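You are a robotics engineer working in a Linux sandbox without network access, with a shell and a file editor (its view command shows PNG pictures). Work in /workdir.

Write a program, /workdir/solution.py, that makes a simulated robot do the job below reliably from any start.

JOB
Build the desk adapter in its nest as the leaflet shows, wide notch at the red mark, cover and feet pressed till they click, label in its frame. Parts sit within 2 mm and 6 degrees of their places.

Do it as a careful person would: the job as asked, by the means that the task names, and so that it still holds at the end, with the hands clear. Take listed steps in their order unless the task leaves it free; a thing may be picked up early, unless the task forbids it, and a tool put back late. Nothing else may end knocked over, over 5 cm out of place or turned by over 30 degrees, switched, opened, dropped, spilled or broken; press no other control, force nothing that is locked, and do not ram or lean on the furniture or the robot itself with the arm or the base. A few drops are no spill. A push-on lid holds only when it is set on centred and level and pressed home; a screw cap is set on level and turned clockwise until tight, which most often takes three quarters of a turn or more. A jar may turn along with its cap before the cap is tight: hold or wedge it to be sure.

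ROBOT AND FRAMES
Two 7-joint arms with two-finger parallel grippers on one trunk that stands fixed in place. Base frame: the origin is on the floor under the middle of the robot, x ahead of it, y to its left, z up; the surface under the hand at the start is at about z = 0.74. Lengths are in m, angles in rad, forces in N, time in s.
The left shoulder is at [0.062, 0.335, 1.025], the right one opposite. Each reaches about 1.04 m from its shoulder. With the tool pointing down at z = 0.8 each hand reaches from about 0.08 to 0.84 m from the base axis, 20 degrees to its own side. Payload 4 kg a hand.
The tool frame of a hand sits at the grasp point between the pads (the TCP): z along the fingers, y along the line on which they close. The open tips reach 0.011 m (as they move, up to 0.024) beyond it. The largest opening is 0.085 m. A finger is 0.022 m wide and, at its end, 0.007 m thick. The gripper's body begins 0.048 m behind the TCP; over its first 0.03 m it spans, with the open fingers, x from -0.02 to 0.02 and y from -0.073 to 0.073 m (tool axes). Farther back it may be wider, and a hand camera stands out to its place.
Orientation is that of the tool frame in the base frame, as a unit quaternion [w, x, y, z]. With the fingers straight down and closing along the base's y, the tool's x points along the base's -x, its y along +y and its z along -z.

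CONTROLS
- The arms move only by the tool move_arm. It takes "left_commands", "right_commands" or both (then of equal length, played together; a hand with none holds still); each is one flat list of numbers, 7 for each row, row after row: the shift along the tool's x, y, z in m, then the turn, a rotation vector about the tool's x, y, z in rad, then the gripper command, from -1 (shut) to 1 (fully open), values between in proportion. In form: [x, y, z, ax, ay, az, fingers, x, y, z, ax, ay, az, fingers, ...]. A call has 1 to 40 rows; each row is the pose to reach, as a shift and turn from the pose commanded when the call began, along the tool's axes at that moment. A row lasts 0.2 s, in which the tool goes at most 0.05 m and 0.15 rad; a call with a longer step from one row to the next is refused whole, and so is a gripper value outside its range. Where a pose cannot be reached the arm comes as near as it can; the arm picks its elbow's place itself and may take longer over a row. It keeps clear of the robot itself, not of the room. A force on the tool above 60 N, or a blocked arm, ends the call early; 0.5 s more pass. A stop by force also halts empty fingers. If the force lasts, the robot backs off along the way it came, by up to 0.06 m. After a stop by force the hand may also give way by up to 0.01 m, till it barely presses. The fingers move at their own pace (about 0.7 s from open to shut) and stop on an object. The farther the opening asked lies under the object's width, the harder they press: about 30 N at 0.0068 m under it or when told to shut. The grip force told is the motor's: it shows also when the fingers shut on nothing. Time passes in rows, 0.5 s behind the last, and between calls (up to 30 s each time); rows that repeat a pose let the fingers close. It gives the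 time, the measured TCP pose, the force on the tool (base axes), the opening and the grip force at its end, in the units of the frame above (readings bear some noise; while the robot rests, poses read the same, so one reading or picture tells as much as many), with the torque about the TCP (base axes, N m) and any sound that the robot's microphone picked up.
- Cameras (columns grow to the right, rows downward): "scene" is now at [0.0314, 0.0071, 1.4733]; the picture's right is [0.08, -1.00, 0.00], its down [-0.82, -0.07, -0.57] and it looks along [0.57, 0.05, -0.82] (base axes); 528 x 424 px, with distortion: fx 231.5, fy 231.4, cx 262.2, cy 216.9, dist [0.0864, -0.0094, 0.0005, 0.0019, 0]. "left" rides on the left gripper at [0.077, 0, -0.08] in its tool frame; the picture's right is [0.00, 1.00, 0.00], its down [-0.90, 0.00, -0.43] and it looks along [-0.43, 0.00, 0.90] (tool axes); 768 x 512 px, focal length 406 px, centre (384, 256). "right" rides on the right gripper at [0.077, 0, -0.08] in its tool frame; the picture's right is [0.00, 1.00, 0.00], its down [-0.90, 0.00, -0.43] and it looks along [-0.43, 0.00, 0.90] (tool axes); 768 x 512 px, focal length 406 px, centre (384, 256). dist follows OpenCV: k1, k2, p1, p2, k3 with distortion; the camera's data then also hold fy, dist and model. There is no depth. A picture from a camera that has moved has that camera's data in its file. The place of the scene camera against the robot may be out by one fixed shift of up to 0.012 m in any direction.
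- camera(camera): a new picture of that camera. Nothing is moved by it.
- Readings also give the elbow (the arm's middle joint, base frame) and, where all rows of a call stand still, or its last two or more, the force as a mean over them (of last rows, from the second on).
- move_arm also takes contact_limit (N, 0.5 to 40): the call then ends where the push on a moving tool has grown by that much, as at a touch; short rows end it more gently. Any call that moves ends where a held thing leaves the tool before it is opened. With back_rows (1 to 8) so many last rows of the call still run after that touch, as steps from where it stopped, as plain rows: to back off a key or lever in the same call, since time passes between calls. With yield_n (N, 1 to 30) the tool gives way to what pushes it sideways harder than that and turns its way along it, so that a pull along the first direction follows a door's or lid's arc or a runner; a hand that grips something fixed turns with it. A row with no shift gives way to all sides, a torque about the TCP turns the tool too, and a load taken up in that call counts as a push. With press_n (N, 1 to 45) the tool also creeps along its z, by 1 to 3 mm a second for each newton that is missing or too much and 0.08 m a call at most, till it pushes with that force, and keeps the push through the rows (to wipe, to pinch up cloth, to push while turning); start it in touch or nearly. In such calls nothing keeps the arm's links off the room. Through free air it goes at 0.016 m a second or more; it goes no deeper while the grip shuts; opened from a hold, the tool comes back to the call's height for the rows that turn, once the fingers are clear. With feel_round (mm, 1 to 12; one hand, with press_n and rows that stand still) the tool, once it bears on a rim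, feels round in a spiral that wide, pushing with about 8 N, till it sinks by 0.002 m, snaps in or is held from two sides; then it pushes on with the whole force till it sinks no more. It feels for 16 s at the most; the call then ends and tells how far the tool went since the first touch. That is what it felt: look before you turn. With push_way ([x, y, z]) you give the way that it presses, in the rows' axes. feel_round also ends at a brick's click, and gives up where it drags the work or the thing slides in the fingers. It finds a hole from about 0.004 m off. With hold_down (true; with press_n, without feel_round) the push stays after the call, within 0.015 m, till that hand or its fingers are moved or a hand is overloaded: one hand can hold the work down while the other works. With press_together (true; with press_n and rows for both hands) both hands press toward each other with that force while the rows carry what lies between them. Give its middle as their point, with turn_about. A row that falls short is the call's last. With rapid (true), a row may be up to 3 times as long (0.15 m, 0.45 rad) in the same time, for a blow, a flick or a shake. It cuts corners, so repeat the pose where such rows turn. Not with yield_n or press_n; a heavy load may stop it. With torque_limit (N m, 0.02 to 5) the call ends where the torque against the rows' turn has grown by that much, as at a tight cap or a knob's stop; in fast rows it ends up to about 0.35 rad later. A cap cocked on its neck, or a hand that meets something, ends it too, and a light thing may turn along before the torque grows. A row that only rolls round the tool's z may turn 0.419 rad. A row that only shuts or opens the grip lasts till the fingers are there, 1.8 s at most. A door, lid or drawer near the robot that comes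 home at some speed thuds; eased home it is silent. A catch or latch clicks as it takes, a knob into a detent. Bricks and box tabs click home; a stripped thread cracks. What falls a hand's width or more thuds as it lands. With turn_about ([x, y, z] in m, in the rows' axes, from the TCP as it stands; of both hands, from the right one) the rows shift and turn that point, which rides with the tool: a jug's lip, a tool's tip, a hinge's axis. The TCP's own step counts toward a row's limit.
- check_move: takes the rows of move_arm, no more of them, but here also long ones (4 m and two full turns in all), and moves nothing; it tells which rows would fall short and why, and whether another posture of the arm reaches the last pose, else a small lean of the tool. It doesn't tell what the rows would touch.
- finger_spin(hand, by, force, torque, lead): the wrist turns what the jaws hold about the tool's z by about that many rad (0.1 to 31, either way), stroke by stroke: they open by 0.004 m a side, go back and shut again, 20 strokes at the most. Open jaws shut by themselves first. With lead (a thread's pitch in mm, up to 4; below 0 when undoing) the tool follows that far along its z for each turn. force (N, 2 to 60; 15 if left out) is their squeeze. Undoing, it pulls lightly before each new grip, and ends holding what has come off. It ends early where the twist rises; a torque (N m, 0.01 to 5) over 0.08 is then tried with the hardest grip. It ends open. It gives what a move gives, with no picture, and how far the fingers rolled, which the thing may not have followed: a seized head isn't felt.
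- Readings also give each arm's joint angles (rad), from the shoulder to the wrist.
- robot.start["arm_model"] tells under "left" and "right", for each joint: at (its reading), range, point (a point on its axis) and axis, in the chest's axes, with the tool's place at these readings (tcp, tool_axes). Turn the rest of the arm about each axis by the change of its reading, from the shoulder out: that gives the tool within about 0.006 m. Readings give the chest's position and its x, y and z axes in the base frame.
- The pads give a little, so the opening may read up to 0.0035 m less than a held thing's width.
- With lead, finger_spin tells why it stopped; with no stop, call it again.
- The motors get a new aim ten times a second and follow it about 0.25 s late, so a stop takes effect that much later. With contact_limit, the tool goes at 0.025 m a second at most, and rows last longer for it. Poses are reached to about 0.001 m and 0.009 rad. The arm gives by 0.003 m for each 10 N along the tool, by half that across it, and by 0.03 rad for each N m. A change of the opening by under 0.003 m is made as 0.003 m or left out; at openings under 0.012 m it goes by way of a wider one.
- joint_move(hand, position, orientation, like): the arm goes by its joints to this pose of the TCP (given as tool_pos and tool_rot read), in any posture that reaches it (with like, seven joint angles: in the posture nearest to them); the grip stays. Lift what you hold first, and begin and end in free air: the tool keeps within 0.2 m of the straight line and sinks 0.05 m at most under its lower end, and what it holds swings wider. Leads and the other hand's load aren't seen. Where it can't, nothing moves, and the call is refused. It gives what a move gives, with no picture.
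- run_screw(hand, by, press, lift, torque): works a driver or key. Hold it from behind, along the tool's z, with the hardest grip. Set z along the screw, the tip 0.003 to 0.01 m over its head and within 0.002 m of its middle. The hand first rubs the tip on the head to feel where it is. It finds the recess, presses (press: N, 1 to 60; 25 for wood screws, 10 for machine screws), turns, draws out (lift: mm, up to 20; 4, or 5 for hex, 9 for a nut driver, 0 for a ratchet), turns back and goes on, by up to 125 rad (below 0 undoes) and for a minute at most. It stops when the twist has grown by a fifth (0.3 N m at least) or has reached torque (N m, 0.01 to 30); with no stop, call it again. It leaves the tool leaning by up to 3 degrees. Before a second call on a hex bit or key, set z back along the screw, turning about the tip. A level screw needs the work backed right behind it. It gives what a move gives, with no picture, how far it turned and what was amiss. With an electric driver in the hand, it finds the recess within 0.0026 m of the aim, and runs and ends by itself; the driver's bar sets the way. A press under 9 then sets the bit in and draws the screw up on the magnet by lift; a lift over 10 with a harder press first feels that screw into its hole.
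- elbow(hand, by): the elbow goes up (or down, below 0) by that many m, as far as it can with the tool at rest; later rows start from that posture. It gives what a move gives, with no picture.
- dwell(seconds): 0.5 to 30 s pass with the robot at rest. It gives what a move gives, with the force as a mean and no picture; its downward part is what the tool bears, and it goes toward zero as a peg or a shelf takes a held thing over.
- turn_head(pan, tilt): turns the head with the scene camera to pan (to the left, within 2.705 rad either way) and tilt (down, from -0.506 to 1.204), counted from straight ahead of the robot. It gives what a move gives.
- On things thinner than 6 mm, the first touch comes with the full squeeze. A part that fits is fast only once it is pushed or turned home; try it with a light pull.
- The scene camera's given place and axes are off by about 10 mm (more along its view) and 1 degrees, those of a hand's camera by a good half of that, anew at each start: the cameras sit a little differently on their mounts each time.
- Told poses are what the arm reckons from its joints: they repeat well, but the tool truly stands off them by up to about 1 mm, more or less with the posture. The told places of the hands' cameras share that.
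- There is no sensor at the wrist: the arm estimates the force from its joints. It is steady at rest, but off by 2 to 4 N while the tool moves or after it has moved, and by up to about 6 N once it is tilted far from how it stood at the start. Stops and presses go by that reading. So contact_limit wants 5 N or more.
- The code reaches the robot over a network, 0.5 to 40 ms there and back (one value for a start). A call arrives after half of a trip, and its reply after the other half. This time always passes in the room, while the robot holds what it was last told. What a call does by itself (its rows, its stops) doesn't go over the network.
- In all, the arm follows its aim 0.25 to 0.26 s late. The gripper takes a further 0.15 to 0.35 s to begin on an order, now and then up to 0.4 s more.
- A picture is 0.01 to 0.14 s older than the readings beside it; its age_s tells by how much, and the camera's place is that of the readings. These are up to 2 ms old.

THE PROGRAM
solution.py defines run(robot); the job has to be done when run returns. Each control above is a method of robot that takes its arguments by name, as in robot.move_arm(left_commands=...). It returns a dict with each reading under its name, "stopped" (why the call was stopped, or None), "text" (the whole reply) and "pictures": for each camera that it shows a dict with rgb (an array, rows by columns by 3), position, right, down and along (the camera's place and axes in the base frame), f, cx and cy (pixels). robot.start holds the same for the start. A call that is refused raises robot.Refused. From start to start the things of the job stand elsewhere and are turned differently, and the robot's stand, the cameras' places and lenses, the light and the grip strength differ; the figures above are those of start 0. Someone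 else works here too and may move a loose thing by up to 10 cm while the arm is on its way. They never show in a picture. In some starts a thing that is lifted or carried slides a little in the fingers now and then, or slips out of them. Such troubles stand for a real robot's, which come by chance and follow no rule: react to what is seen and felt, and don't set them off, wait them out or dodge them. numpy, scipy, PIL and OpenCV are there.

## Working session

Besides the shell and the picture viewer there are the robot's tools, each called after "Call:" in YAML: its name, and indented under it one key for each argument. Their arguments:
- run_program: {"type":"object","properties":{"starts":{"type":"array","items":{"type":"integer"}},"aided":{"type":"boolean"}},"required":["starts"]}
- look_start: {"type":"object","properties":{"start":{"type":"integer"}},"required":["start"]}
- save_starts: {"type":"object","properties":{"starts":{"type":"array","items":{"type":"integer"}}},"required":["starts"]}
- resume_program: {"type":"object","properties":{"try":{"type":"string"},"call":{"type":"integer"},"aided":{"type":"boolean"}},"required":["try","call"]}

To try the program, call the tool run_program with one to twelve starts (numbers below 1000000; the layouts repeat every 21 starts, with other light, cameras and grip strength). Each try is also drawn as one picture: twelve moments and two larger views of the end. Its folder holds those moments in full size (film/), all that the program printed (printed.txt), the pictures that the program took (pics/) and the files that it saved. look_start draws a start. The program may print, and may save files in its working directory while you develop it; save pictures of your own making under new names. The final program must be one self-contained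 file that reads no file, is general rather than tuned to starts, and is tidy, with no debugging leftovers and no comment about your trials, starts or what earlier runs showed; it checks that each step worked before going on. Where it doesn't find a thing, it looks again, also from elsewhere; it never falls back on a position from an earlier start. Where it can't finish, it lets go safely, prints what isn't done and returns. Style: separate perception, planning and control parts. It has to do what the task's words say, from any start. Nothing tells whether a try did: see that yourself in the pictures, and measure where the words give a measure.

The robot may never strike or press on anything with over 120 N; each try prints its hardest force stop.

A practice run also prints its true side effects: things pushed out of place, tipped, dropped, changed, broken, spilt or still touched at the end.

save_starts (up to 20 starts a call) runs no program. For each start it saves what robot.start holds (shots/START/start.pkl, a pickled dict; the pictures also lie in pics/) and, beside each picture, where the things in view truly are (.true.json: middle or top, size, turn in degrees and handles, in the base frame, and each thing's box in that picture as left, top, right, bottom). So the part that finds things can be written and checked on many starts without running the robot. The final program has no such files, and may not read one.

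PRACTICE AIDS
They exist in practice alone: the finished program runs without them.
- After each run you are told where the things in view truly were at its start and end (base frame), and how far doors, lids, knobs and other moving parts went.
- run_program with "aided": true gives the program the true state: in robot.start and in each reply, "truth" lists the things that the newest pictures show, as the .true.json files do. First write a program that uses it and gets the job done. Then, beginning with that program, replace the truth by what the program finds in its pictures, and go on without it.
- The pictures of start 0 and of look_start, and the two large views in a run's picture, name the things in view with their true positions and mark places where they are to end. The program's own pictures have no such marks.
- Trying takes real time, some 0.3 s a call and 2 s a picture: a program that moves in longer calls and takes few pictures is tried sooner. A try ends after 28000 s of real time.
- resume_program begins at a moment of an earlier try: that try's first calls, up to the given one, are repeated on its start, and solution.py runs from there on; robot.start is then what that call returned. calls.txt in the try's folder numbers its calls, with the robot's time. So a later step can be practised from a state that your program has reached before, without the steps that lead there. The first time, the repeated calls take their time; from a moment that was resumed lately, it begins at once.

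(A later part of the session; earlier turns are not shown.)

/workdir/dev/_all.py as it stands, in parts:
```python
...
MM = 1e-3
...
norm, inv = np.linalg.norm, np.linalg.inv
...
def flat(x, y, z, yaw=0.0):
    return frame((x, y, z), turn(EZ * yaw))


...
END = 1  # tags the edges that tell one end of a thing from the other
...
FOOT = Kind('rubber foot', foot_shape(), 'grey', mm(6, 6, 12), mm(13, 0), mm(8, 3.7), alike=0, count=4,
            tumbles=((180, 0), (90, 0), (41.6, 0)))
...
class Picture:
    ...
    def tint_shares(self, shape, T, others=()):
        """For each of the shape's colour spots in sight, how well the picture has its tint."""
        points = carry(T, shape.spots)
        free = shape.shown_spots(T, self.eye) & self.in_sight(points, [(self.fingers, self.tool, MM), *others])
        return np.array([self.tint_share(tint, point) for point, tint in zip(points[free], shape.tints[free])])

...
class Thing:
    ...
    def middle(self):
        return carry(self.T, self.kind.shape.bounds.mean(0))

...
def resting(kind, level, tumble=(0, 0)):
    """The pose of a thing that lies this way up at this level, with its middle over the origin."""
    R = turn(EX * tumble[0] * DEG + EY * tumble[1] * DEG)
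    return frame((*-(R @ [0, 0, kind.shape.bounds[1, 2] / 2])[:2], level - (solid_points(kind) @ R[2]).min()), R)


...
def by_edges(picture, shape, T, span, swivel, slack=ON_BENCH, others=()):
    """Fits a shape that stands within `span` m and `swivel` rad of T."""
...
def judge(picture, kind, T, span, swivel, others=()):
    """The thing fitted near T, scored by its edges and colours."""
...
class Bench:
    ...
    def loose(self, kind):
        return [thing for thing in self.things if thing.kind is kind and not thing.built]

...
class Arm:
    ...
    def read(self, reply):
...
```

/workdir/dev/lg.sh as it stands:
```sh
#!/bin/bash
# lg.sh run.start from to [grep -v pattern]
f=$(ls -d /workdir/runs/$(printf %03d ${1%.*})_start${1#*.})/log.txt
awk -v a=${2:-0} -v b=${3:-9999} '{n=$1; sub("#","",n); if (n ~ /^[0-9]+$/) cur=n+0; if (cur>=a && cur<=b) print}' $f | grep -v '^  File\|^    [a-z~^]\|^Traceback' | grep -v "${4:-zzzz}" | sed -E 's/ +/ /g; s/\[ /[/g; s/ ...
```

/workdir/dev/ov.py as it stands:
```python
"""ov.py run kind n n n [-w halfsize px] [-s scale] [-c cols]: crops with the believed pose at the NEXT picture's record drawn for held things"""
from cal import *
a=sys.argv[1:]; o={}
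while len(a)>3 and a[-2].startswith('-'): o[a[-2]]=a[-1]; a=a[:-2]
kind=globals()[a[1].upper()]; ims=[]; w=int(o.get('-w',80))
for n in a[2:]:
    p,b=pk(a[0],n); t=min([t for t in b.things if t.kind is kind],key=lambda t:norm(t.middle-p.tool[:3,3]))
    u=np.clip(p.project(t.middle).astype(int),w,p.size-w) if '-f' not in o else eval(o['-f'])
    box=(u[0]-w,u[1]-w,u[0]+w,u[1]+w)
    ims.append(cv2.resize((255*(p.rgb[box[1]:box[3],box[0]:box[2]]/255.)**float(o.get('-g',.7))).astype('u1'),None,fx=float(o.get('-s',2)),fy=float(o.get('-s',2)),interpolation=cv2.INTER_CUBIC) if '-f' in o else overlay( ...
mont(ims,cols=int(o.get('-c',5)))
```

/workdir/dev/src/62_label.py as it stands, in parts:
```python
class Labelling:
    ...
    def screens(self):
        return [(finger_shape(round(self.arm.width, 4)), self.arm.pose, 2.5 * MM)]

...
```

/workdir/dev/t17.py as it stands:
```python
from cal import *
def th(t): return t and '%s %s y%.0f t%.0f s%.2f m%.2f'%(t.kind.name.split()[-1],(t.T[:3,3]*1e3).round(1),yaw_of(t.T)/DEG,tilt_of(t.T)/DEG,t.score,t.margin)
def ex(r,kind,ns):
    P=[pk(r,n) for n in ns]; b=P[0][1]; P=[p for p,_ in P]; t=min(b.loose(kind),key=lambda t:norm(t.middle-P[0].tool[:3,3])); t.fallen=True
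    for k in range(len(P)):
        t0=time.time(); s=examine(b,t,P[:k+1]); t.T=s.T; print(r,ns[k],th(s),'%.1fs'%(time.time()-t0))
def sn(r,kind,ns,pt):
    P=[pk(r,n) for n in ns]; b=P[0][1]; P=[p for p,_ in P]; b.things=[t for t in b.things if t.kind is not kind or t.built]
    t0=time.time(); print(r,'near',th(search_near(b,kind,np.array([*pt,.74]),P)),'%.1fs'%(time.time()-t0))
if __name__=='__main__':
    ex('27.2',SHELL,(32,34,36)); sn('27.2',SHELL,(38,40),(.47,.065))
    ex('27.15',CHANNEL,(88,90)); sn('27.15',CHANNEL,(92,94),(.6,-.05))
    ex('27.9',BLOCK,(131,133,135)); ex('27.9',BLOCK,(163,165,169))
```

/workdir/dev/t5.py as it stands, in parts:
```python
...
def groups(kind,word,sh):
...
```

```bash
cd /workdir/dev; n=$(grep "STEP 4" ../runs/031_start52/log.txt | awk '{print $1}'); W=150 ./lg.sh 31.52 $n 9999 'survey\|TANGLED\|UNFOLD' | head -90
```

```text
 129 222 inspect True [0.2 -0.0 0.0 -0. -0.0 -1.5] m0.8 free [1.0 0.7 1.4 0.2 -1.9 -1.1] m0.8 tint 0.71/22
 129 222 === STEP 4 inlet
 132 229 close True inlet [657.4 -260.2 739.9] y21 t0 s0.8 m0.22
 132 229 plan ('right', 'final', 'lean 0/0 roll -0 head 0 open 16')
 136 235 probe True F [0.2 0.2 1.] end [-0.3 -1.2 -0.4]
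 138 237 held m0.7 [-0.2 0.0 -0.3 -0.1 -0.1 0.0] marks 170
 139 238 pick True w 23.9 inlet [658.7 -260.5 756.2] y21 t0 s0.8 m0.22
 140 242 INJECT f=0.7 in nest [64. 52. 60.]
 141 243 SLIP inlet [661.2 -78.4 799.9] y-61 t0 s0.8 m0.22
 144 246 ABOUT True inlet [676.2 -156.6 749.8] y-7 t90 s0.8 m0.00
 150 272 close True inlet [679.3 -133.5 750.4] y172 t90 s0.8 m0.00
 150 272 plan ('right', 'ROUGH', 'lean 0/0 roll -0 head -15 open 7')
 154 296 probe True F [-0.6 0.8 0.4] end [-0.3 -0.9 -1.3]
 157 298 pick True w 24.5 inlet [679.2 -132.9 765.7] y173 t90 s0.8 m0.00
 161 304 probe True F [-0.4 -0.3 3.7] end [-0.1 -0.9 0.9]
 165 308 ABOUT True inlet [464.1 -2.0 749.6] y75 t90 s0.9 m0.00
 171 327 close True inlet [456.3 12.6 749.1] y166 t90 s0.8 m0.00
 171 327 plan ('left', 'relay', 'lean 0/0 roll -0 head 0 open 16')
 176 347 probe True F [0.1 2. 0.2] end [0.0 -0.6 0.1]
 178 349 held m0.6 [0.3 0.0 -0.4 -0.0 -0.1 0.0] marks 54
 179 350 pick True w 23.9 inlet [455.1 13.5 765.] y165 t90 s0.8 m0.00
 183 357 probe True F [-2.5 2.2 4.8] end [0.3 -0.8 1.3]
 192 376 close True inlet [455.2 11.7 749.8] y180 t90 s0.8 m0.00
 192 376 plan ('left', 'relay', 'lean -0/0 roll -0 head 0 open 16')
 196 392 probe True F [-0.2 0.5 0.8] end [0.3 -0.6 0.0]
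 198 393 held m0.5 [0.9 0.1 -1.1 0.0 -0.5 -0.0] marks 68
 199 395 pick True w 23.9 inlet [455.0 11.3 766.5] y-179 t91 s0.8 m0.00
 #203 {'contact_limit': 5}  touch
 203 401 probe False F [0.6 0.9 0.2] end [-0.4 -1.5 3.6]
 227 458 ABOUT True 
 227 458 close False inlet [544.7 565.7 759.1] y-49 t125 s0.3 m0.10
 240 520 close True inlet [448.5 -1.5 740.] y91 t0 s0.6 m0.09
 240 520 plan ('right', 'final', 'lean 0/0 roll 0 head 0 open 16')
 245 530 probe True F [0. 0.7 0.3] end [-0.6 -1.4 -3.1]
 248 533 pick False w 23.2 inlet [451.1 -1.4 739.6] y92 t0 s0.6 m0.09
 255 549 close True inlet [448.9 -2.3 739.7] y-179 t0 s0.6 m0.07
 255 549 plan ('right', 'final', 'lean -0/0 roll 0 head 0 open 16')
 258 557 pick False w 40.3 inlet [448.9 -2.3 739.7] y-179 t0 s0.6 m0.07
 260 560 ABOUT False inlet [449.1 -0.9 739.9] y3 t0 s0.7 m0.18
 262 564 close True inlet [449.5 -0.8 739.9] y2 t0 s0.5 m0.12
 262 564 plan ('right', 'final', 'lean -0/0 roll -0 head 0 open 16')
 267 573 probe True F [-0.4 0.2 -0.9] end [-1.1 1.3 0.9]
 270 577 pick False w 23.2 inlet [449.3 -2.6 740.1] y3 t0 s0.5 m0.12
 272 578 close True inlet [449.5 -1.9 740.1] y-176 t0 s0.5 m0.07
 272 578 plan ('right', 'final', 'lean 0/0 roll -0 head 0 open 16')
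 275 585 pick False w 40.3 inlet [449.5 -1.9 740.1] y-176 t0 s0.5 m0.07
 277 588 ABOUT False inlet [449.7 -1.0 739.9] y3 t0 s0.7 m0.19
 279 592 close True inlet [449.8 -0.4 740.] y3 t0 s0.5 m0.11
 279 592 plan ('right', 'final', 'lean -0/0 roll 0 head 0 open 16')
 284 601 probe True F [-0.4 1.1 1.4] end [-1.2 0.9 1.1]
 287 605 pick False w 22.9 inlet [449.0 -2.7 740.2] y3 t0 s0.5 m0.11
 307 649 close True inlet [448.0 -2.5 739.6] y-177 t0 s0.5 m0.02
 307 649 plan ('right', 'final', 'lean -0/0 roll -0 head 0 open 16')
 309 655 pick False w 40.0 inlet [448.0 -2.5 739.6] y-177 t0 s0.5 m0.02
 311 659 ABOUT False inlet [448.4 -1.2 739.9] y3 t0 s0.7 m0.20
 315 665 close True inlet [447.4 -0.9 739.9] y90 t0 s0.5 m0.10
 315 665 plan ('right', 'final', 'lean -0/0 roll -0 head 0 open 16')
 320 676 probe True F [-0.3 0. -0.6] end [-0.5 1.2 1.4]
 324 681 pick False w 22.9 inlet [449.7 -0.9 739.6] y93 t0 s0.5 m0.10
 328 685 close True inlet [448.1 -2.4 739.7] y-178 t0 s0.6 m0.05
 328 685 plan ('right', 'final', 'lean -0/0 roll -0 head 0 open 16')
 331 693 pick False w 40.0 inlet [448.1 -2.4 739.7] y-178 t0 s0.6 m0.05
 333 696 ABOUT False inlet [448.4 -1.1 739.9] y4 t0 s0.7 m0.15
 335 700 close True inlet [448. -0.6 739.8] y4 t0 s0.5 m0.10
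 335 700 plan ('right', 'final', 'lean -0/0 roll 0 head 0 open 16')
 340 710 probe True F [-0.6 0.7 -0.7] end [-1.1 0.3 1.7]
 343 714 pick False w 22.9 inlet [448.0 5.3 739.8] y3 t0 s0.5 m0.10
 349 720 close True inlet [447.1 -1.2 740.0] y92 t0 s0.5 m0.11
 349 720 plan ('right', 'final', 'lean -0/0 roll -0 head 0 open 16')
 353 728 probe True F [1. -0.5 -1.3] end [-0.8 0.8 1.2]
 356 731 pick False w 22.9 inlet [449.6 -1.5 739.7] y94 t0 s0.5 m0.11
Stopped: the inlet could not be set in. Not done: inlet, thermal pad, shield can, cover, rubber foot, rubber foot, rubber foot, rubber foot, label.
```

```bash
cd /workdir/dev; n=$(grep "STEP 10" ../runs/031_start88/log.txt | awk '{print $1}'); W=130 ./lg.sh 31.88 $n 9999 'survey\|TANGLED\|UNFOLD\|probe True\|held m\|#' | head -80; grep -h " close True" ../runs/031_*/log.txt | python -c "
import sys,re,collections,numpy as np
d=collections.defaultdict(list)
for l in sys.stdin:
    m=re.search(r'True (\w+) .* t(\d+) s([\d.]+)',l); d[m[1],int(m[2])>10].append(float(m[3]))
for k,v in sorted(d.items()): print(k,len(v),np.percentile(v,[0,10,50]).round(2))"; grep -h " close False" ../runs/031_*/log.txt | cut -c12-100
```

```text
 510 955 inspect True [0.0 0.7 0.6 -0. 0.0 -0.] m0.8 free [-0.0 1.0 1.1 0.0 0.6 0.7] m0.8 tint 1.00/16
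 510 955 === STEP 10 rubber foot
 512 959 close True foot [717.5 55.8 751.9] y-93 t180 s0.8 m0.08
 512 959 plan ('right', 'relay', 'lean 60/-30 roll -0 head -0 open 6')
 520 982 pick True w 11.5 foot [717.2 55.4 767.7] y53 t180 s0.8 m0.08
 530 999 close True foot [462.2 -3.6 746.4] y-110 t90 s0.8 m0.17
 530 999 plan ('left', 'relay', 'lean 20/-28 roll -0 head -0 open 16')
 538 1017 pick True w 12.4 foot [462.2 -3.9 760.9] y-111 t90 s0.8 m0.17
 548 1031 close True foot [462.6 -0.7 741.2] y-89 t42 s0.7 m0.08
 548 1031 plan ('left', 'final', 'lean 22/-20 roll -0 head -158 open 16')
 555 1042 pick True w 12.4 foot [462.1 -0.0 755.8] y-90 t42 s0.7 m0.08
 556 1046 INJECT f=0.4 in nest [42. -104. 54.]
 557 1047 SLIP foot [504.7 43.4 793.2] y-162 t31 s0.7 m0.08
 560 1050 ABOUT True foot [661.5 174.0 739.8] y-4 t0 s0.6 m1.00; foot [479.5 27.6 752.1] y147 t180 s0.9 m0.10
 564 1058 close True foot [478.8 26.6 752.2] y-74 t180 s0.8 m0.08
 564 1058 plan ('right', 'relay', 'lean 50/-40 roll 0 head 90 open 16')
 572 1083 pick True w 12.1 foot [479.1 28.1 767.4] y24 t180 s0.8 m0.08
 573 1086 SLIP foot [465.7 14.7 791.2] y6 t103 s0.8 m0.08
 576 1090 ABOUT True foot [661.5 174.0 739.8] y-4 t0 s0.6 m1.00; foot [458.9 6.2 752.1] y-52 t180 s0.8 m0.08
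 594 1122 close True foot [458.6 6.4 752.3] y-104 t180 s0.8 m0.08
 594 1122 plan ('left', 'relay', 'lean 50/-40 roll -0 head 90 open 16')
 602 1144 SLIP foot [459.5 6.5 763.6] y162 t180 s0.8 m0.08
 605 1148 ABOUT True foot [664.0 176.2 739.8] y1 t0 s0.7 m1.00; foot [459.8 7.8 752.1] y70 t180 s0.8 m0.05
 609 1154 close True foot [462.6 5.4 739.6] y-180 t0 s0.7 m0.11
 609 1154 plan ('left', 'final', 'lean 0/-0 roll -0 head -0 open 16')
 616 1163 pick True w 12.4 foot [461.5 5.7 754.8] y-179 t0 s0.7 m0.11
 618 1166 miss [-1.9 -0.3 18.2 -0.1 -0.0 0.] lag [-0.5 -0.8 -1.1] k0.9 base [0.1 -0.6 -0.0]
 620 1167 miss [0.1 -0.0 9.7 -0.2 0.0 -0.] lag [-0.6 -0.8 -0.8] k0.8 base [0.2 -0.6 -0.1]
 621 1170 probe False F [-0.4 0.5 1.6] end [-0.0 0.6 5.1]
 622 1170 miss [0.2 -0.6 2.5 -0.2 0. 0.] lag [-0.1 0.1 -0.0] k0.8 base [0.2 -0.6 -0.0]
 624 1172 SLID m0.5 [-1.0 0.1 -3.3 -0. 1. -0.] marks 70
 624 1172 miss [0.5 -0.4 1.9 1.3 -0.2 -0.] lag [0.3 -0.0 0.0] k0.2 base [0.5 0.4 0.0]
 626 1173 miss [0.6 -0.3 1.9 1.3 -0.2 0.] lag [0.2 0.0 3.] k0.9 base [0.5 0.4 0.0]
 628 1176 set_in False click False
 628 1176 ASIDE
 638 1199 close True foot [657.7 182.4 746.4] y50 t90 s0.8 m0.10
 638 1199 plan ('left', 'ROUGH', 'lean 22/22 roll -0 head 0 open 7')
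 645 1224 pick False w 5.9 foot [656.9 180.3 746.4] y52 t90 s0.8 m0.10
 649 1230 close True foot [670.8 169.9 752.1] y44 t180 s0.7 m0.08
 649 1230 plan ('left', 'ROUGH', 'lean 15/15 roll 0 head 30 open 7')
 656 1263 pick True w 3.7 foot [670.6 170.9 765.5] y-85 t180 s0.7 m0.08
 664 1274 ABOUT True foot [474.7 -24.7 740.0] y-0 t0 s0.7 m0.11; foot [430.8 -10.0 752.0] y55 t180 s0.8 m0.04
 668 1281 close True foot [432.0 -11.9 752.0] y-9 t180 s0.8 m0.18
 668 1281 plan ('left', 'relay', 'lean 50/-40 roll -0 head 90 open 16')
 675 1304 pick False w 12.4 foot [430.3 -10.1 752.1] y123 t180 s0.8 m0.18
 690 1329 close True foot [431.3 -9. 752.4] y-166 t180 s0.8 m0.08
 690 1329 plan ('left', 'relay', 'lean 50/-40 roll 0 head 90 open 16')
 698 1356 pick False w 12.7 foot [430.9 -10.6 752.6] y-141 t180 s0.8 m0.08
 702 1363 close True foot [439.1 -9.8 752.4] y3 t180 s0.8 m0.10
 702 1363 plan ('left', 'relay', 'lean 50/-40 roll 0 head 90 open 16')
 711 1391 pick True w 12.1 foot [436.6 -9.2 766.3] y31 t180 s0.8 m0.10
 715 1399 probe False F [-0.6 1.5 1.5] end [1.4 0.8 4.5]
 723 1422 close True foot [476.1 -26.6 752.0] y178 t180 s0.8 m0.13
 723 1422 plan ('left', 'relay', 'lean 50/-40 roll -0 head 90 open 16')
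 730 1445 pick False w 11.5 foot [473.9 -25.4 752.1] y-45 t180 s0.8 m0.13
 734 1452 close True foot [481.7 -24.6 752.0] y-159 t180 s0.8 m0.10
 734 1452 plan ('left', 'relay', 'lean 50/-40 roll 0 head 90 open 16')
 741 1472 pick False w 12.4 foot [479.6 -23.6 752.1] y147 t180 s0.8 m0.10
 745 1479 close True foot [505.6 -9.3 745.4] y-51 t96 s0.7 m0.10
 745 1479 plan ('left', 'relay', 'lean 26/-28 roll -0 head 90 open 16')
 752 1497 pick True w 12.4 foot [507.1 -7.7 761.1] y-49 t96 s0.7 m0.10
Stopped: the rubber foot could not be set in. Not done: rubber foot, rubber foot, label.
('block', False) 7 [0.73 0.75 0.82]
('block', True) 5 [0.76 0.77 0.79]
('board', False) 7 [0.82 0.83 0.86]
('board', True) 3 [0.74 0.76 0.84]
('can', False) 6 [0.76 0.78 0.88]
('channel', False) 15 [0.75 0.76 0.81]
('channel', True) 1 [0.84 0.84 0.84]
('cover', False) 5 [0.86 0.86 0.87]
('cover', True) 1 [0.88 0.88 0.88]
('feeder', False) 4 [0.83 0.83 0.86]
('foot', False) 20 [0.72 0.82 0.89]
('foot', True) 26 [0.67 0.72 0.8 ]
('inlet', False) 19 [0.55 0.56 0.62]
('inlet', True) 6 [0.71 0.72 0.81]
('pad', False) 7 [0.82 0.83 0.86]
('pad', True) 3 [0.9  0.91 0.97]
('shell', False) 8 [0.79 0.8  0.82]
close False shell [ 422.7  -115.75  738.82] y118 t0 s0.39 m0.01
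close False inlet [544.71 565.77 759.12] y-49 t125 s0.30 m0.10
close False foot [ 394.36 -376.06  746.48] y-87 t90 s0.36 m0.01
close False foot [ 239.85 -334.5   741.38] y78 t42 s0.09 m0.01
close False channel [493.41 -31.19 740.11] y-179 t0 s0.11 m1.00
```

```bash
cd /workdir/dev; cat > st2.py <<'E'
import re,glob,sys,collections
S=collections.defaultdict(list)
for r in map(int,sys.argv[1:]):
  for d in sorted(glob.glob('/workdir/runs/%03d_start*'%r)):
    L=open(d+'/log.txt').read().split('\n'); plan=None; last=None
    for i,l in enumerate(L):
        if ' close True' in l: last=re.search(r'True (\w+) .* t(\d+) ',l).groups()
        m=re.search(r"plan \('(\w+)', '(\w+)', 'lean (-?\d+)/(-?\d+) roll (-?\d+).*open (\d+)",l)
        if m:
            rest=[]
            for x in L[i+1:]:
                if ' close ' in x or '=== ' in x: break
                rest.append(x)
            t='\n'.join(rest); came='probe' in t
            res='inj' if 'INJECT' in t else 'slip' if 'SLIP' in t else ('miss' if came else 'moved') if 'pick False' in t else 'aside' if 'ASIDE' in t else 'ok'
            lean=int(m[3]); tilt=int(round(int(last[1])/45)*45)
            if tilt or m[2]!='final' or res not in('ok','inj') or abs(lean)>25: S[last[0],tilt,m[2]].append('%s/%s:%s'%(lean,m[4],res)+('(%d.%s#%s)'%(r,d.split('start')[1],l.split()[0]) if res not in('ok','inj') else ''))
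for k,v in sorted(S.items()): print(k,' '.join(v))
E
python st2.py 25 26 27 31; grep -n "def foot_shape" -A16 src/11_models.py; sed -n 108,112p src/00_geometry.py
```

```text
('block', 0, 'final') 15/15:miss(26.3#130)
('block', 90, 'relay') 0/0:miss(31.58#147) 0/0:miss(31.58#164) 20/20:miss(31.58#176) 0/0:ok -40/50:ok
('block', 180, 'relay') -30/60:ok
('board', 0, 'final') 0/-0:moved(26.6#63) -8/-8:miss(27.12#103)
('board', 0, 'relay') 8/8:ok
('board', 45, 'final') 14/-10:ok 9/-0:ok 15/-10:ok 13/-20:ok
('can', 0, 'final') 15/15:slip(26.17#204) 8/8:slip(31.53#232)
('channel', 0, 'ROUGH') 0/0:miss(26.8#70) 0/-0:slip(31.58#62)
('channel', 0, 'final') 0/0:aside(25.20#37) 0/0:aside(25.20#72) 8/8:aside(26.17#48) 8/8:slip(26.8#39) -8/-8:aside(27.12#56) 0/0:aside(31.42#41) 38/38:ok -5/-8:aside(31.88#107)
('cover', 0, 'final') 0/0:aside(25.11#268) 0/0:aside(25.11#308) 0/-0:slip(27.7#366)
('cover', 45, 'final') 0/-0:ok
('foot', 0, 'final') 14/8:miss(25.1#382) -1/8:slip(25.1#391) 15/15:miss(26.1#258) 0/0:aside(26.8#259) 15/15:moved(27.12#359) 15/15:moved(27.12#364) 15/15:moved(27.12#369) 0/-0:aside(31.88#609)
('foot', 45, 'final') 22/-20:ok 22/-20:ok 22/-20:ok 21/-20:ok 22/-20:ok 22/-20:ok 22/-20:ok 22/-20:ok -18/-60:ok 12/-20:ok -22/20:inj 22/-20:ok -22/20:ok -22/20:inj 22/-20:ok 22/-20:inj
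('foot', 90, 'ROUGH') 8/8:ok 22/22:miss(31.88#638)
('foot', 90, 'relay') 20/-28:slip(25.1#408) 20/-28:ok 20/-28:ok 20/-28:ok -20/-20:ok 20/-28:ok 20/-28:ok 20/-28:ok 20/-28:ok 20/-28:ok 20/-28:ok 20/-28:ok 20/-28:slip(31.53#368) 19/-28:ok 20/-28:ok 20/-28:ok 26/-28:ok
('foot', 180, 'ROUGH') 15/15:ok
('foot', 180, 'relay') 50/-40:ok 50/-40:slip(25.20#435) 50/-40:ok 10/10:ok 50/-40:ok 50/-40:ok 0/0:ok 50/-40:miss(26.3#340) 50/-40:miss(26.3#353) 50/-40:ok 50/-40:ok 50/-40:ok 50/-40:ok 50/-40:ok 60/-30:ok 50/-40:slip(31.88#564) 50/-40:slip(31.88#594) 50/-40:miss(31.88#668) 50/-40:miss(31.88#690) 50/-40:ok 50/-40:miss(31.88#723) 50/-40:miss(31.88#734)
('inlet', 0, 'final') -8/-8:slip(25.1#114) 0/0:slip(26.8#157) 0/0:miss(31.52#240) 0/0:moved(31.52#255) 0/0:miss(31.52#262) 0/0:moved(31.52#272) 0/0:miss(31.52#279) 0/0:moved(31.52#307) 0/0:miss(31.52#315) 0/0:moved(31.52#328) 0/0:miss(31.52#335) 0/0:miss(31.52#349) 38/38:ok
('inlet', 0, 'relay') -8/-8:ok -8/-8:ok
('inlet', 90, 'ROUGH') 0/0:ok
('inlet', 90, 'relay') -30/60:ok -30/60:ok 0/0:ok 0/0:ok 0/0:ok 0/0:ok 0/0:ok 0/0:slip(27.7#263) -30/60:ok 0/0:ok 0/0:ok -30/60:ok -29/60:ok
('inlet', 180, 'relay') -30/60:ok
('pad', 0, 'final') 8/8:aside(25.1#171) 0/-0:aside(25.11#165) 0/-0:aside(25.17#149) 0/0:miss(25.17#184) 0/0:miss(25.17#212) 0/0:miss(25.17#222) 0/0:miss(25.17#231) 0/0:miss(25.17#241) 0/0:miss(25.17#261) 0/0:miss(25.17#271) 0/0:miss(25.17#281) 0/0:miss(25.17#290) 8/8:aside(25.20#196) 0/-0:miss(25.20#243) 0/-0:miss(25.20#252) 0/-0:miss(25.20#275) 0/-0:miss(25.20#285) 0/-0:slip(25.3#166) 0/-0:aside(25.4#133) 0/-0:miss(26.6#135) 0/-0:miss(31.56#135)
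('pad', 0, 'relay') -20/-40:ok
('pad', 45, 'ROUGH') 15/15:miss(31.88#373)
('pad', 45, 'final') 21/-10:ok -7/20:ok
('shell', 0, 'final') 8/8:slip(25.17#16) 8/8:miss(26.17#16) 8/8:slip(26.3#26) 0/-0:slip(27.15#33)
161:def foot_shape():
162-    s = Shape(0.6)
163-    s.rod((0, 0, 3.9), (0, 0, 10.5), 6.47)
164-    s.rod((0, 0, 0), (0, 0, 3.9), 1.8, tag=END)
165-    s.block((-3.8, -3.8, 4), (3.8, 3.8, 12))
166-    s.ring((0, 0, 0), 1.8, tag=END)
167-    s.ring((0, 0, 3.9), 6.47)
168-    s.ring((0, 0, 10.5), 6.47)
169-    s.ring((0, 0, 12), 5.48, tag=END)
170-    s.paint('grey', (-5, -5, 12), (5, 5, 12), 4, EZ)
171-    s.paint('grey', (-5, -5, 4), (5, 5, 4), 4, -EZ)
172-    for a in np.arange(12) * np.pi / 6:
173-        x, y = 6.5 * np.cos(a), 6.5 * np.sin(a)
174-        s.paint('grey', (x, y, 4), (x, y, 10.5), 2, (np.cos(a), np.sin(a), 0))
175-    return s.done()
176-
177-


def hand_axes(heading, lean=0.0):
    """Fingers down, the camera on the side of `heading`, the fingers leant toward that side."""
    return turn(EZ * heading) @ np.diag([1.0, -1.0, -1.0]) @ turn(EY * lean)
```

```bash
cd /workdir/dev; W=130 ./lg.sh 31.88 564 573 'UNFOLD\|TANG'; W=130 ./lg.sh 31.88 594 602 'UNFOLD\|TANG';  W=130 ./lg.sh 31.88 668 675 'UNFOLD\|TANG'; W=130 ./lg.sh 31.88 690 711 'UNFOLD\|TANG';  W=130 ./lg.sh 31.88 723 741 'UNFOLD\|TANG';  python ov.py 31.88 foot 519 571 601 710 -f 384,400 -w 110 -s 2 -c 4
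```

```text
 564 1058 close True foot [478.8 26.6 752.2] y-74 t180 s0.8 m0.08
 564 1058 plan ('right', 'relay', 'lean 50/-40 roll 0 head 90 open 16')
 569 1080 probe True F [1.9 -0.5 1.7] end [-0.9 1.2 1.6]
 571 1082 held m0.5 [0.3 -0.0 0.1 0.0 -0.0 0.0] marks 53
 572 1083 pick True w 12.1 foot [479.1 28.1 767.4] y24 t180 s0.8 m0.08
 #573 {}  the held thing left the tool
 573 1086 SLIP foot [465.7 14.7 791.2] y6 t103 s0.8 m0.08
 594 1122 close True foot [458.6 6.4 752.3] y-104 t180 s0.8 m0.08
 594 1122 plan ('left', 'relay', 'lean 50/-40 roll -0 head 90 open 16')
 599 1142 probe True F [-0.9 -0.5 0.8] end [1.6 -1.0 -0.1]
 601 1143 held m0.4 [0.5 0.7 -0.0 0.0 -0.0 0.0] marks 37
 #602 {}  the held thing left the tool
 602 1144 SLIP foot [459.5 6.5 763.6] y162 t180 s0.8 m0.08
 668 1281 close True foot [432.0 -11.9 752.0] y-9 t180 s0.8 m0.18
 668 1281 plan ('left', 'relay', 'lean 50/-40 roll -0 head 90 open 16')
 672 1300 probe True F [-1.2 0.5 -0.1] end [0.7 0.2 -0.6]
 675 1304 pick False w 12.4 foot [430.3 -10.1 752.1] y123 t180 s0.8 m0.18
 690 1329 close True foot [431.3 -9. 752.4] y-166 t180 s0.8 m0.08
 690 1329 plan ('left', 'relay', 'lean 50/-40 roll 0 head 90 open 16')
 695 1352 probe True F [-1.3 -0.5 0.7] end [0.2 0.0 0.2]
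 698 1356 pick False w 12.7 foot [430.9 -10.6 752.6] y-141 t180 s0.8 m0.08
 702 1363 close True foot [439.1 -9.8 752.4] y3 t180 s0.8 m0.10
 702 1363 plan ('left', 'relay', 'lean 50/-40 roll 0 head 90 open 16')
 708 1388 probe True F [-1.9 -1.6 0.2] end [1.5 0.0 -0.3]
 710 1390 held m0.5 [-0.6 -0.0 0.2 -0. 0.0 -0.] marks 45
 711 1391 pick True w 12.1 foot [436.6 -9.2 766.3] y31 t180 s0.8 m0.10
 723 1422 close True foot [476.1 -26.6 752.0] y178 t180 s0.8 m0.13
 723 1422 plan ('left', 'relay', 'lean 50/-40 roll -0 head 90 open 16')
 727 1440 probe True F [-1.5 -0.2 -0.1] end [-2.6 0.1 -1.5]
 730 1445 pick False w 11.5 foot [473.9 -25.4 752.1] y-45 t180 s0.8 m0.13
 734 1452 close True foot [481.7 -24.6 752.0] y-159 t180 s0.8 m0.10
 734 1452 plan ('left', 'relay', 'lean 50/-40 roll 0 head 90 open 16')
 738 1468 probe True F [-1.3 -0.1 1.4] end [-2.6 0.9 -1.1]
 741 1472 pick False w 12.4 foot [479.6 -23.6 752.1] y147 t180 s0.8 m0.10
```

View /workdir/dev/v.png

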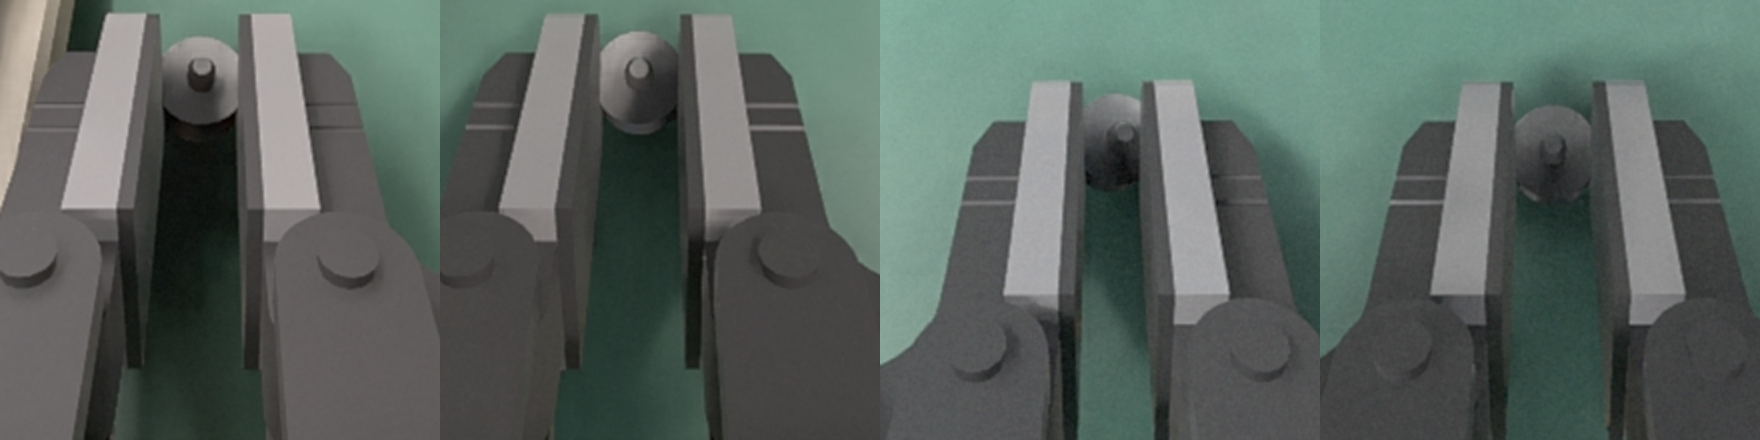

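```bash
cd /workdir/dev; python ov.py 31.88 foot 607 609 611 -w 40 -s 4 -c 4; cat > t19.py <<'E'
from t17 import *
ex('31.88',FOOT,(607,609))
E
python t19.py; cat t14.py | head -30; grep -v "^ *#" ../runs/031_start58/log.txt | sed -n '/STEP 3/,/STEP 4/p' | grep "close\|plan\|pick\|SLIP\|ABOUT\|INJ" | cut -c1-130
```

```text
31.88 607 foot [460.1   7.4 752.1] y-180 t180 s0.83 m0.06 0.5s
31.88 609 foot [462.7   5.4 739.7] y-180 t0 s0.72 m0.11 0.6s
from t_plan import *
def show(m): return m and ('RAKE' if isinstance(m,Rake) else '%s %s lean %.0f w %.1f'%(m.side,'final' if m.final else 'ROUGH' if m.rough else 'relay',np.arcsin(m.take[2,0])/DEG,m.width*1e3))
def case(n,si,T):
    b,pl=mk(n)
    for st in STEPS[:si]:
        th=b.loose(st.kind)[0]; th.T=b.place_for(st); th.built=True
    th=b.loose(STEPS[si].kind)[0]; th.T=T(b); t0=time.time(); m=pl.next_move(th,STEPS[si]); print(n,si,show(m),'%.1f s'%(time.time()-t0),flush=True)
case(3,5,lambda b:flat(.675,.1319,.7515,31*DEG))
case(17,5,lambda b:flat(.4813,.0141,.7395,0))
case(1,11,lambda b:flat(.807,-.070,0,49*DEG)@resting(FOOT,.74,(90,0)))
for y in (0,30,60,90): case(1,11,lambda b:b.the(NEST).T@flat(.038,0,0,y*DEG)@resting(FOOT,.012,(90,0)))
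case(1,11,lambda b:b.the(NEST).T@flat(.048,0.05,0,0)@resting(FOOT,.012,(90,0)))
case(1,3,lambda b:b.the(NEST).T@flat(.044,0.0,0,0.6)@resting(BLOCK,.012,(90,0)))
 127   239 close True block [ 727.62 -211.86  739.88] y179 t0 s0.78 m0.16
 127   239 plan ('right', 'final', 'lean 0/-0 roll 0 head -0 open 16')
 134   250 pick True w 16.1 block [ 727.7  -210.98  754.87] y179 t0 s0.78 m0.16
 135   253 INJECT f=0.64 in nest [ 85. -12.  60.]
 136   254 SLIP block [647.84 -49.02 799.47] y-122 t0 s0.78 m0.16
 139   257 ABOUT True block [659.28 -47.47 748.04] y-16 t90 s0.84 m0.06
 147   281 close True block [658.97 -46.63 747.84] y-16 t90 s0.79 m0.10
 147   281 plan ('right', 'relay', 'lean -0/0 roll -0 head -90 open 16')
 156   312 pick False w 25.5 block [659.7  -47.74 747.97] y-15 t90 s0.79 m0.10
 164   334 close True block [661.41 -42.5  747.54] y-17 t90 s0.79 m0.13
 164   334 plan ('right', 'relay', 'lean 0/0 roll -0 head 90 open 16')
 170   359 pick False w 32.0 block [661.46 -43.78 747.58] y-16 t90 s0.79 m0.13
 176   372 close True block [661.17 -43.39 747.27] y-16 t90 s0.76 m0.07
 176   372 plan ('left', 'relay', 'lean 20/20 roll -0 head -90 open 16')
 182   397 pick False w 32.9 block [661.09 -42.64 747.37] y-15 t90 s0.76 m0.07
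 203   454 close True block [661.39 -42.7  747.67] y-16 t90 s0.80 m0.11
 203   454 plan ('right', 'relay', 'lean -0/0 roll 0 head -90 open 16')
 212   484 pick True w 16.8 block [660.48 -42.13 755.03] y-15 t90 s0.80 m0.11
 222   500 close True block [460.04  11.65 748.14] y-90 t90 s0.81 m0.05
 222   500 plan ('right', 'relay', 'lean -40/50 roll -0 head -45 open 16')
 229   514 pick True w 16.8 block [461.91  13.45 761.5 ] y-91 t90 s0.81 m0.05
 241   539 close True block [459.76  -0.27 739.75] y-47 t0 s0.82 m0.02
 241   539 plan ('left', 'final', 'lean -0/-0 roll 0 head -0 open 16')
 249   554 pick True w 16.1 block [459.18  -0.   754.13] y-48 t0 s0.82 m0.02
```

View /workdir/dev/v.png

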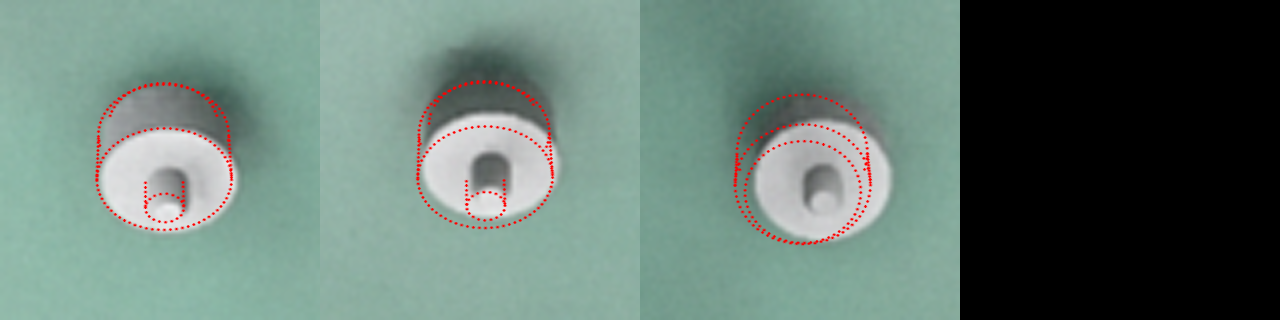

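```bash
cd /workdir/dev; cat > t19.py <<'E'
from t17 import *
P=[pk('31.88',n) for n in (607,609,611)]; b=P[0][1]; P=[p for p,_ in P]; t=min(b.loose(FOOT),key=lambda t:norm(t.middle-P[0].tool[:3,3])); o=b.screens(t)
for tum in ((0,0),(180,0)):
    T=flat(*t.middle[:2],0)@resting(FOOT,.74,tum)
    for p in P:
        for span in (2,4,7):
            f=by_edges(p,FOOT.shape,T,span*MM,0,others=o); s=judge(p,FOOT,T,span*MM,0,o)
            print(tum,p.side,span,th(s),'match %.2f ends %.2f tint %.2f'%(f.match,f.shares[f.tags==END].mean(),p.tint_shares(FOOT.shape,f.T,o).mean()))
E
python t19.py
```

```text
(0, 0) left 2 foot [461.1   9.  739.8] y1 t0 s0.73 m1.00 match 0.68 ends 0.43 tint 0.86
(0, 0) left 4 foot [461.1   9.  739.8] y1 t0 s0.73 m1.00 match 0.68 ends 0.42 tint 0.86
(0, 0) left 7 foot [461.1   9.  739.8] y1 t0 s0.73 m1.00 match 0.68 ends 0.42 tint 0.86
(0, 0) left 2 foot [462.7   5.4 739.7] y-0 t0 s0.71 m1.00 match 0.68 ends 0.38 tint 0.83
(0, 0) left 4 foot [462.7   5.4 739.7] y-0 t0 s0.71 m1.00 match 0.68 ends 0.39 tint 0.83
(0, 0) left 7 foot [462.7   5.4 739.7] y-0 t0 s0.71 m1.00 match 0.68 ends 0.39 tint 0.83
(0, 0) left 2 foot [460.8   4.8 740. ] y1 t0 s0.70 m1.00 match 0.63 ends 0.36 tint 0.84
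(0, 0) left 4 foot [460.8   4.8 740. ] y1 t0 s0.69 m1.00 match 0.62 ends 0.36 tint 0.84
(0, 0) left 7 foot [460.8   4.8 740. ] y1 t0 s0.69 m1.00 match 0.62 ends 0.36 tint 0.84
(180, 0) left 2 foot [460.1   7.4 752.1] y-87 t180 s0.80 m1.00 match 0.72 ends 0.50 tint 0.95
(180, 0) left 4 foot [460.1   7.4 752.1] y-96 t180 s0.80 m1.00 match 0.71 ends 0.49 tint 0.95
(180, 0) left 7 foot [460.1   7.4 752.1] y-96 t180 s0.80 m1.00 match 0.71 ends 0.49 tint 0.95
(180, 0) left 2 foot [461.2   6.2 752.1] y-128 t180 s0.81 m1.00 match 0.74 ends 0.47 tint 0.96
(180, 0) left 4 foot [463.2   5.1 751.9] y62 t180 s0.70 m1.00 match 0.47 ends 0.65 tint 0.87
(180, 0) left 7 foot [463.2   5.1 751.9] y62 t180 s0.70 m1.00 match 0.47 ends 0.65 tint 0.87
(180, 0) left 2 foot [460.7   6.  752.2] y-1 t180 s0.78 m1.00 match 0.66 ends 0.48 tint 0.96
(180, 0) left 4 foot [460.7   6.  752.2] y-2 t180 s0.78 m1.00 match 0.66 ends 0.48 tint 0.96
(180, 0) left 7 foot [460.7   6.  752.2] y-2 t180 s0.78 m1.00 match 0.66 ends 0.48 tint 0.96
```

```bash
cd /workdir/dev; W=130 ./lg.sh 31.58 147 183 'UNFOLD\|TANG\|close\|plan'; python ov.py 31.58 block 151 168 180 -w 110 -s 2 -c 4; cat t_plan.py | head -20
```

```text
 152 306 probe True F [-0.2 -1.9 1.1] end [-1.2 1.0 1.6]
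 156 312 pick False w 25.5 block [659.7 -47.7 747.9] y-15 t90 s0.7 m0.10
 #169 {'contact_limit': 7}  touch
 169 357 probe False F [-1.1 -0.9 0.6] end [-1.7 0.8 4.7]
 170 359 pick False w 32.0 block [661.4 -43.7 747.5] y-16 t90 s0.7 m0.13
 #181 {'contact_limit': 7}  touch
 181 395 probe False F [-1.5 -0.6 2.3] end [0.3 -0.4 3.7]
 182 397 pick False w 32.9 block [661.0 -42.6 747.3] y-15 t90 s0.7 m0.07
from data import *
W=pickle.load(open('layouts.pk','rb')); K={k.name:k for k in list(NAMES.values())+[NEST]}
def mk(n):
    P=startpics(n); b=Bench(); b.fixtures=find_leaflet(P,0.74)+find_trays(P,0.74); b.bare=seen_from_above(P,['mat'],b.cells)
    b.bare[(b.cells[...,0]>0.31)&(b.cells[...,0]<0.5)&(abs(b.cells[...,1]-W[n][0][1][1,3])<0.38)]=1
    b.things=[Thing(K[nm],T) for nm,T in W[n] if nm!='label']; b.the(NEST).T[2,3]=0.74
    s=pickle.load(open(f'/workdir/shots/{n}/start.pkl','rb'))
    return b,Planner(b,{k:Linkage(s,k) for k in('left','right')})
if __name__=='__main__':
  for n in [int(a) for a in sys.argv[1:]] or range(21):
    b,pl=mk(n); out=[]; t0=time.time()
    for st in STEPS:
        if not b.loose(st.kind): continue
        th=b.loose(st.kind)[0]; o=st.kind.name.split()[-1][:4]
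        for i in range(5):
            m=pl.next_move(th,st)
            if m is None: o+=' NONE'; break
            if isinstance(m,Rake): o+=' RAKE%s%d'%(m.side[0],np.arcsin(m.begin[2,0])/DEG); th.T=m.end@inv(m.begin)@th.T; continue
            l=lambda T: int(round(np.arcsin(T[2,0])/DEG))
            o+=' %s%d'%(m.side[0].upper(),l(m.take))+('/%d'%l(m.goal@m.grip) if abs(l(m.take)-l(m.goal@m.grip))>2 else '')+('r%d'%round(np.arcsin(m.take[2,1])/DEG) if abs(m.take[2,1])>0.05 else '')+('' if m.opening-m.width>0.015 else 'o%d'%round((m.opening-m.width)*1e3))+('' if m.final else '>')
```

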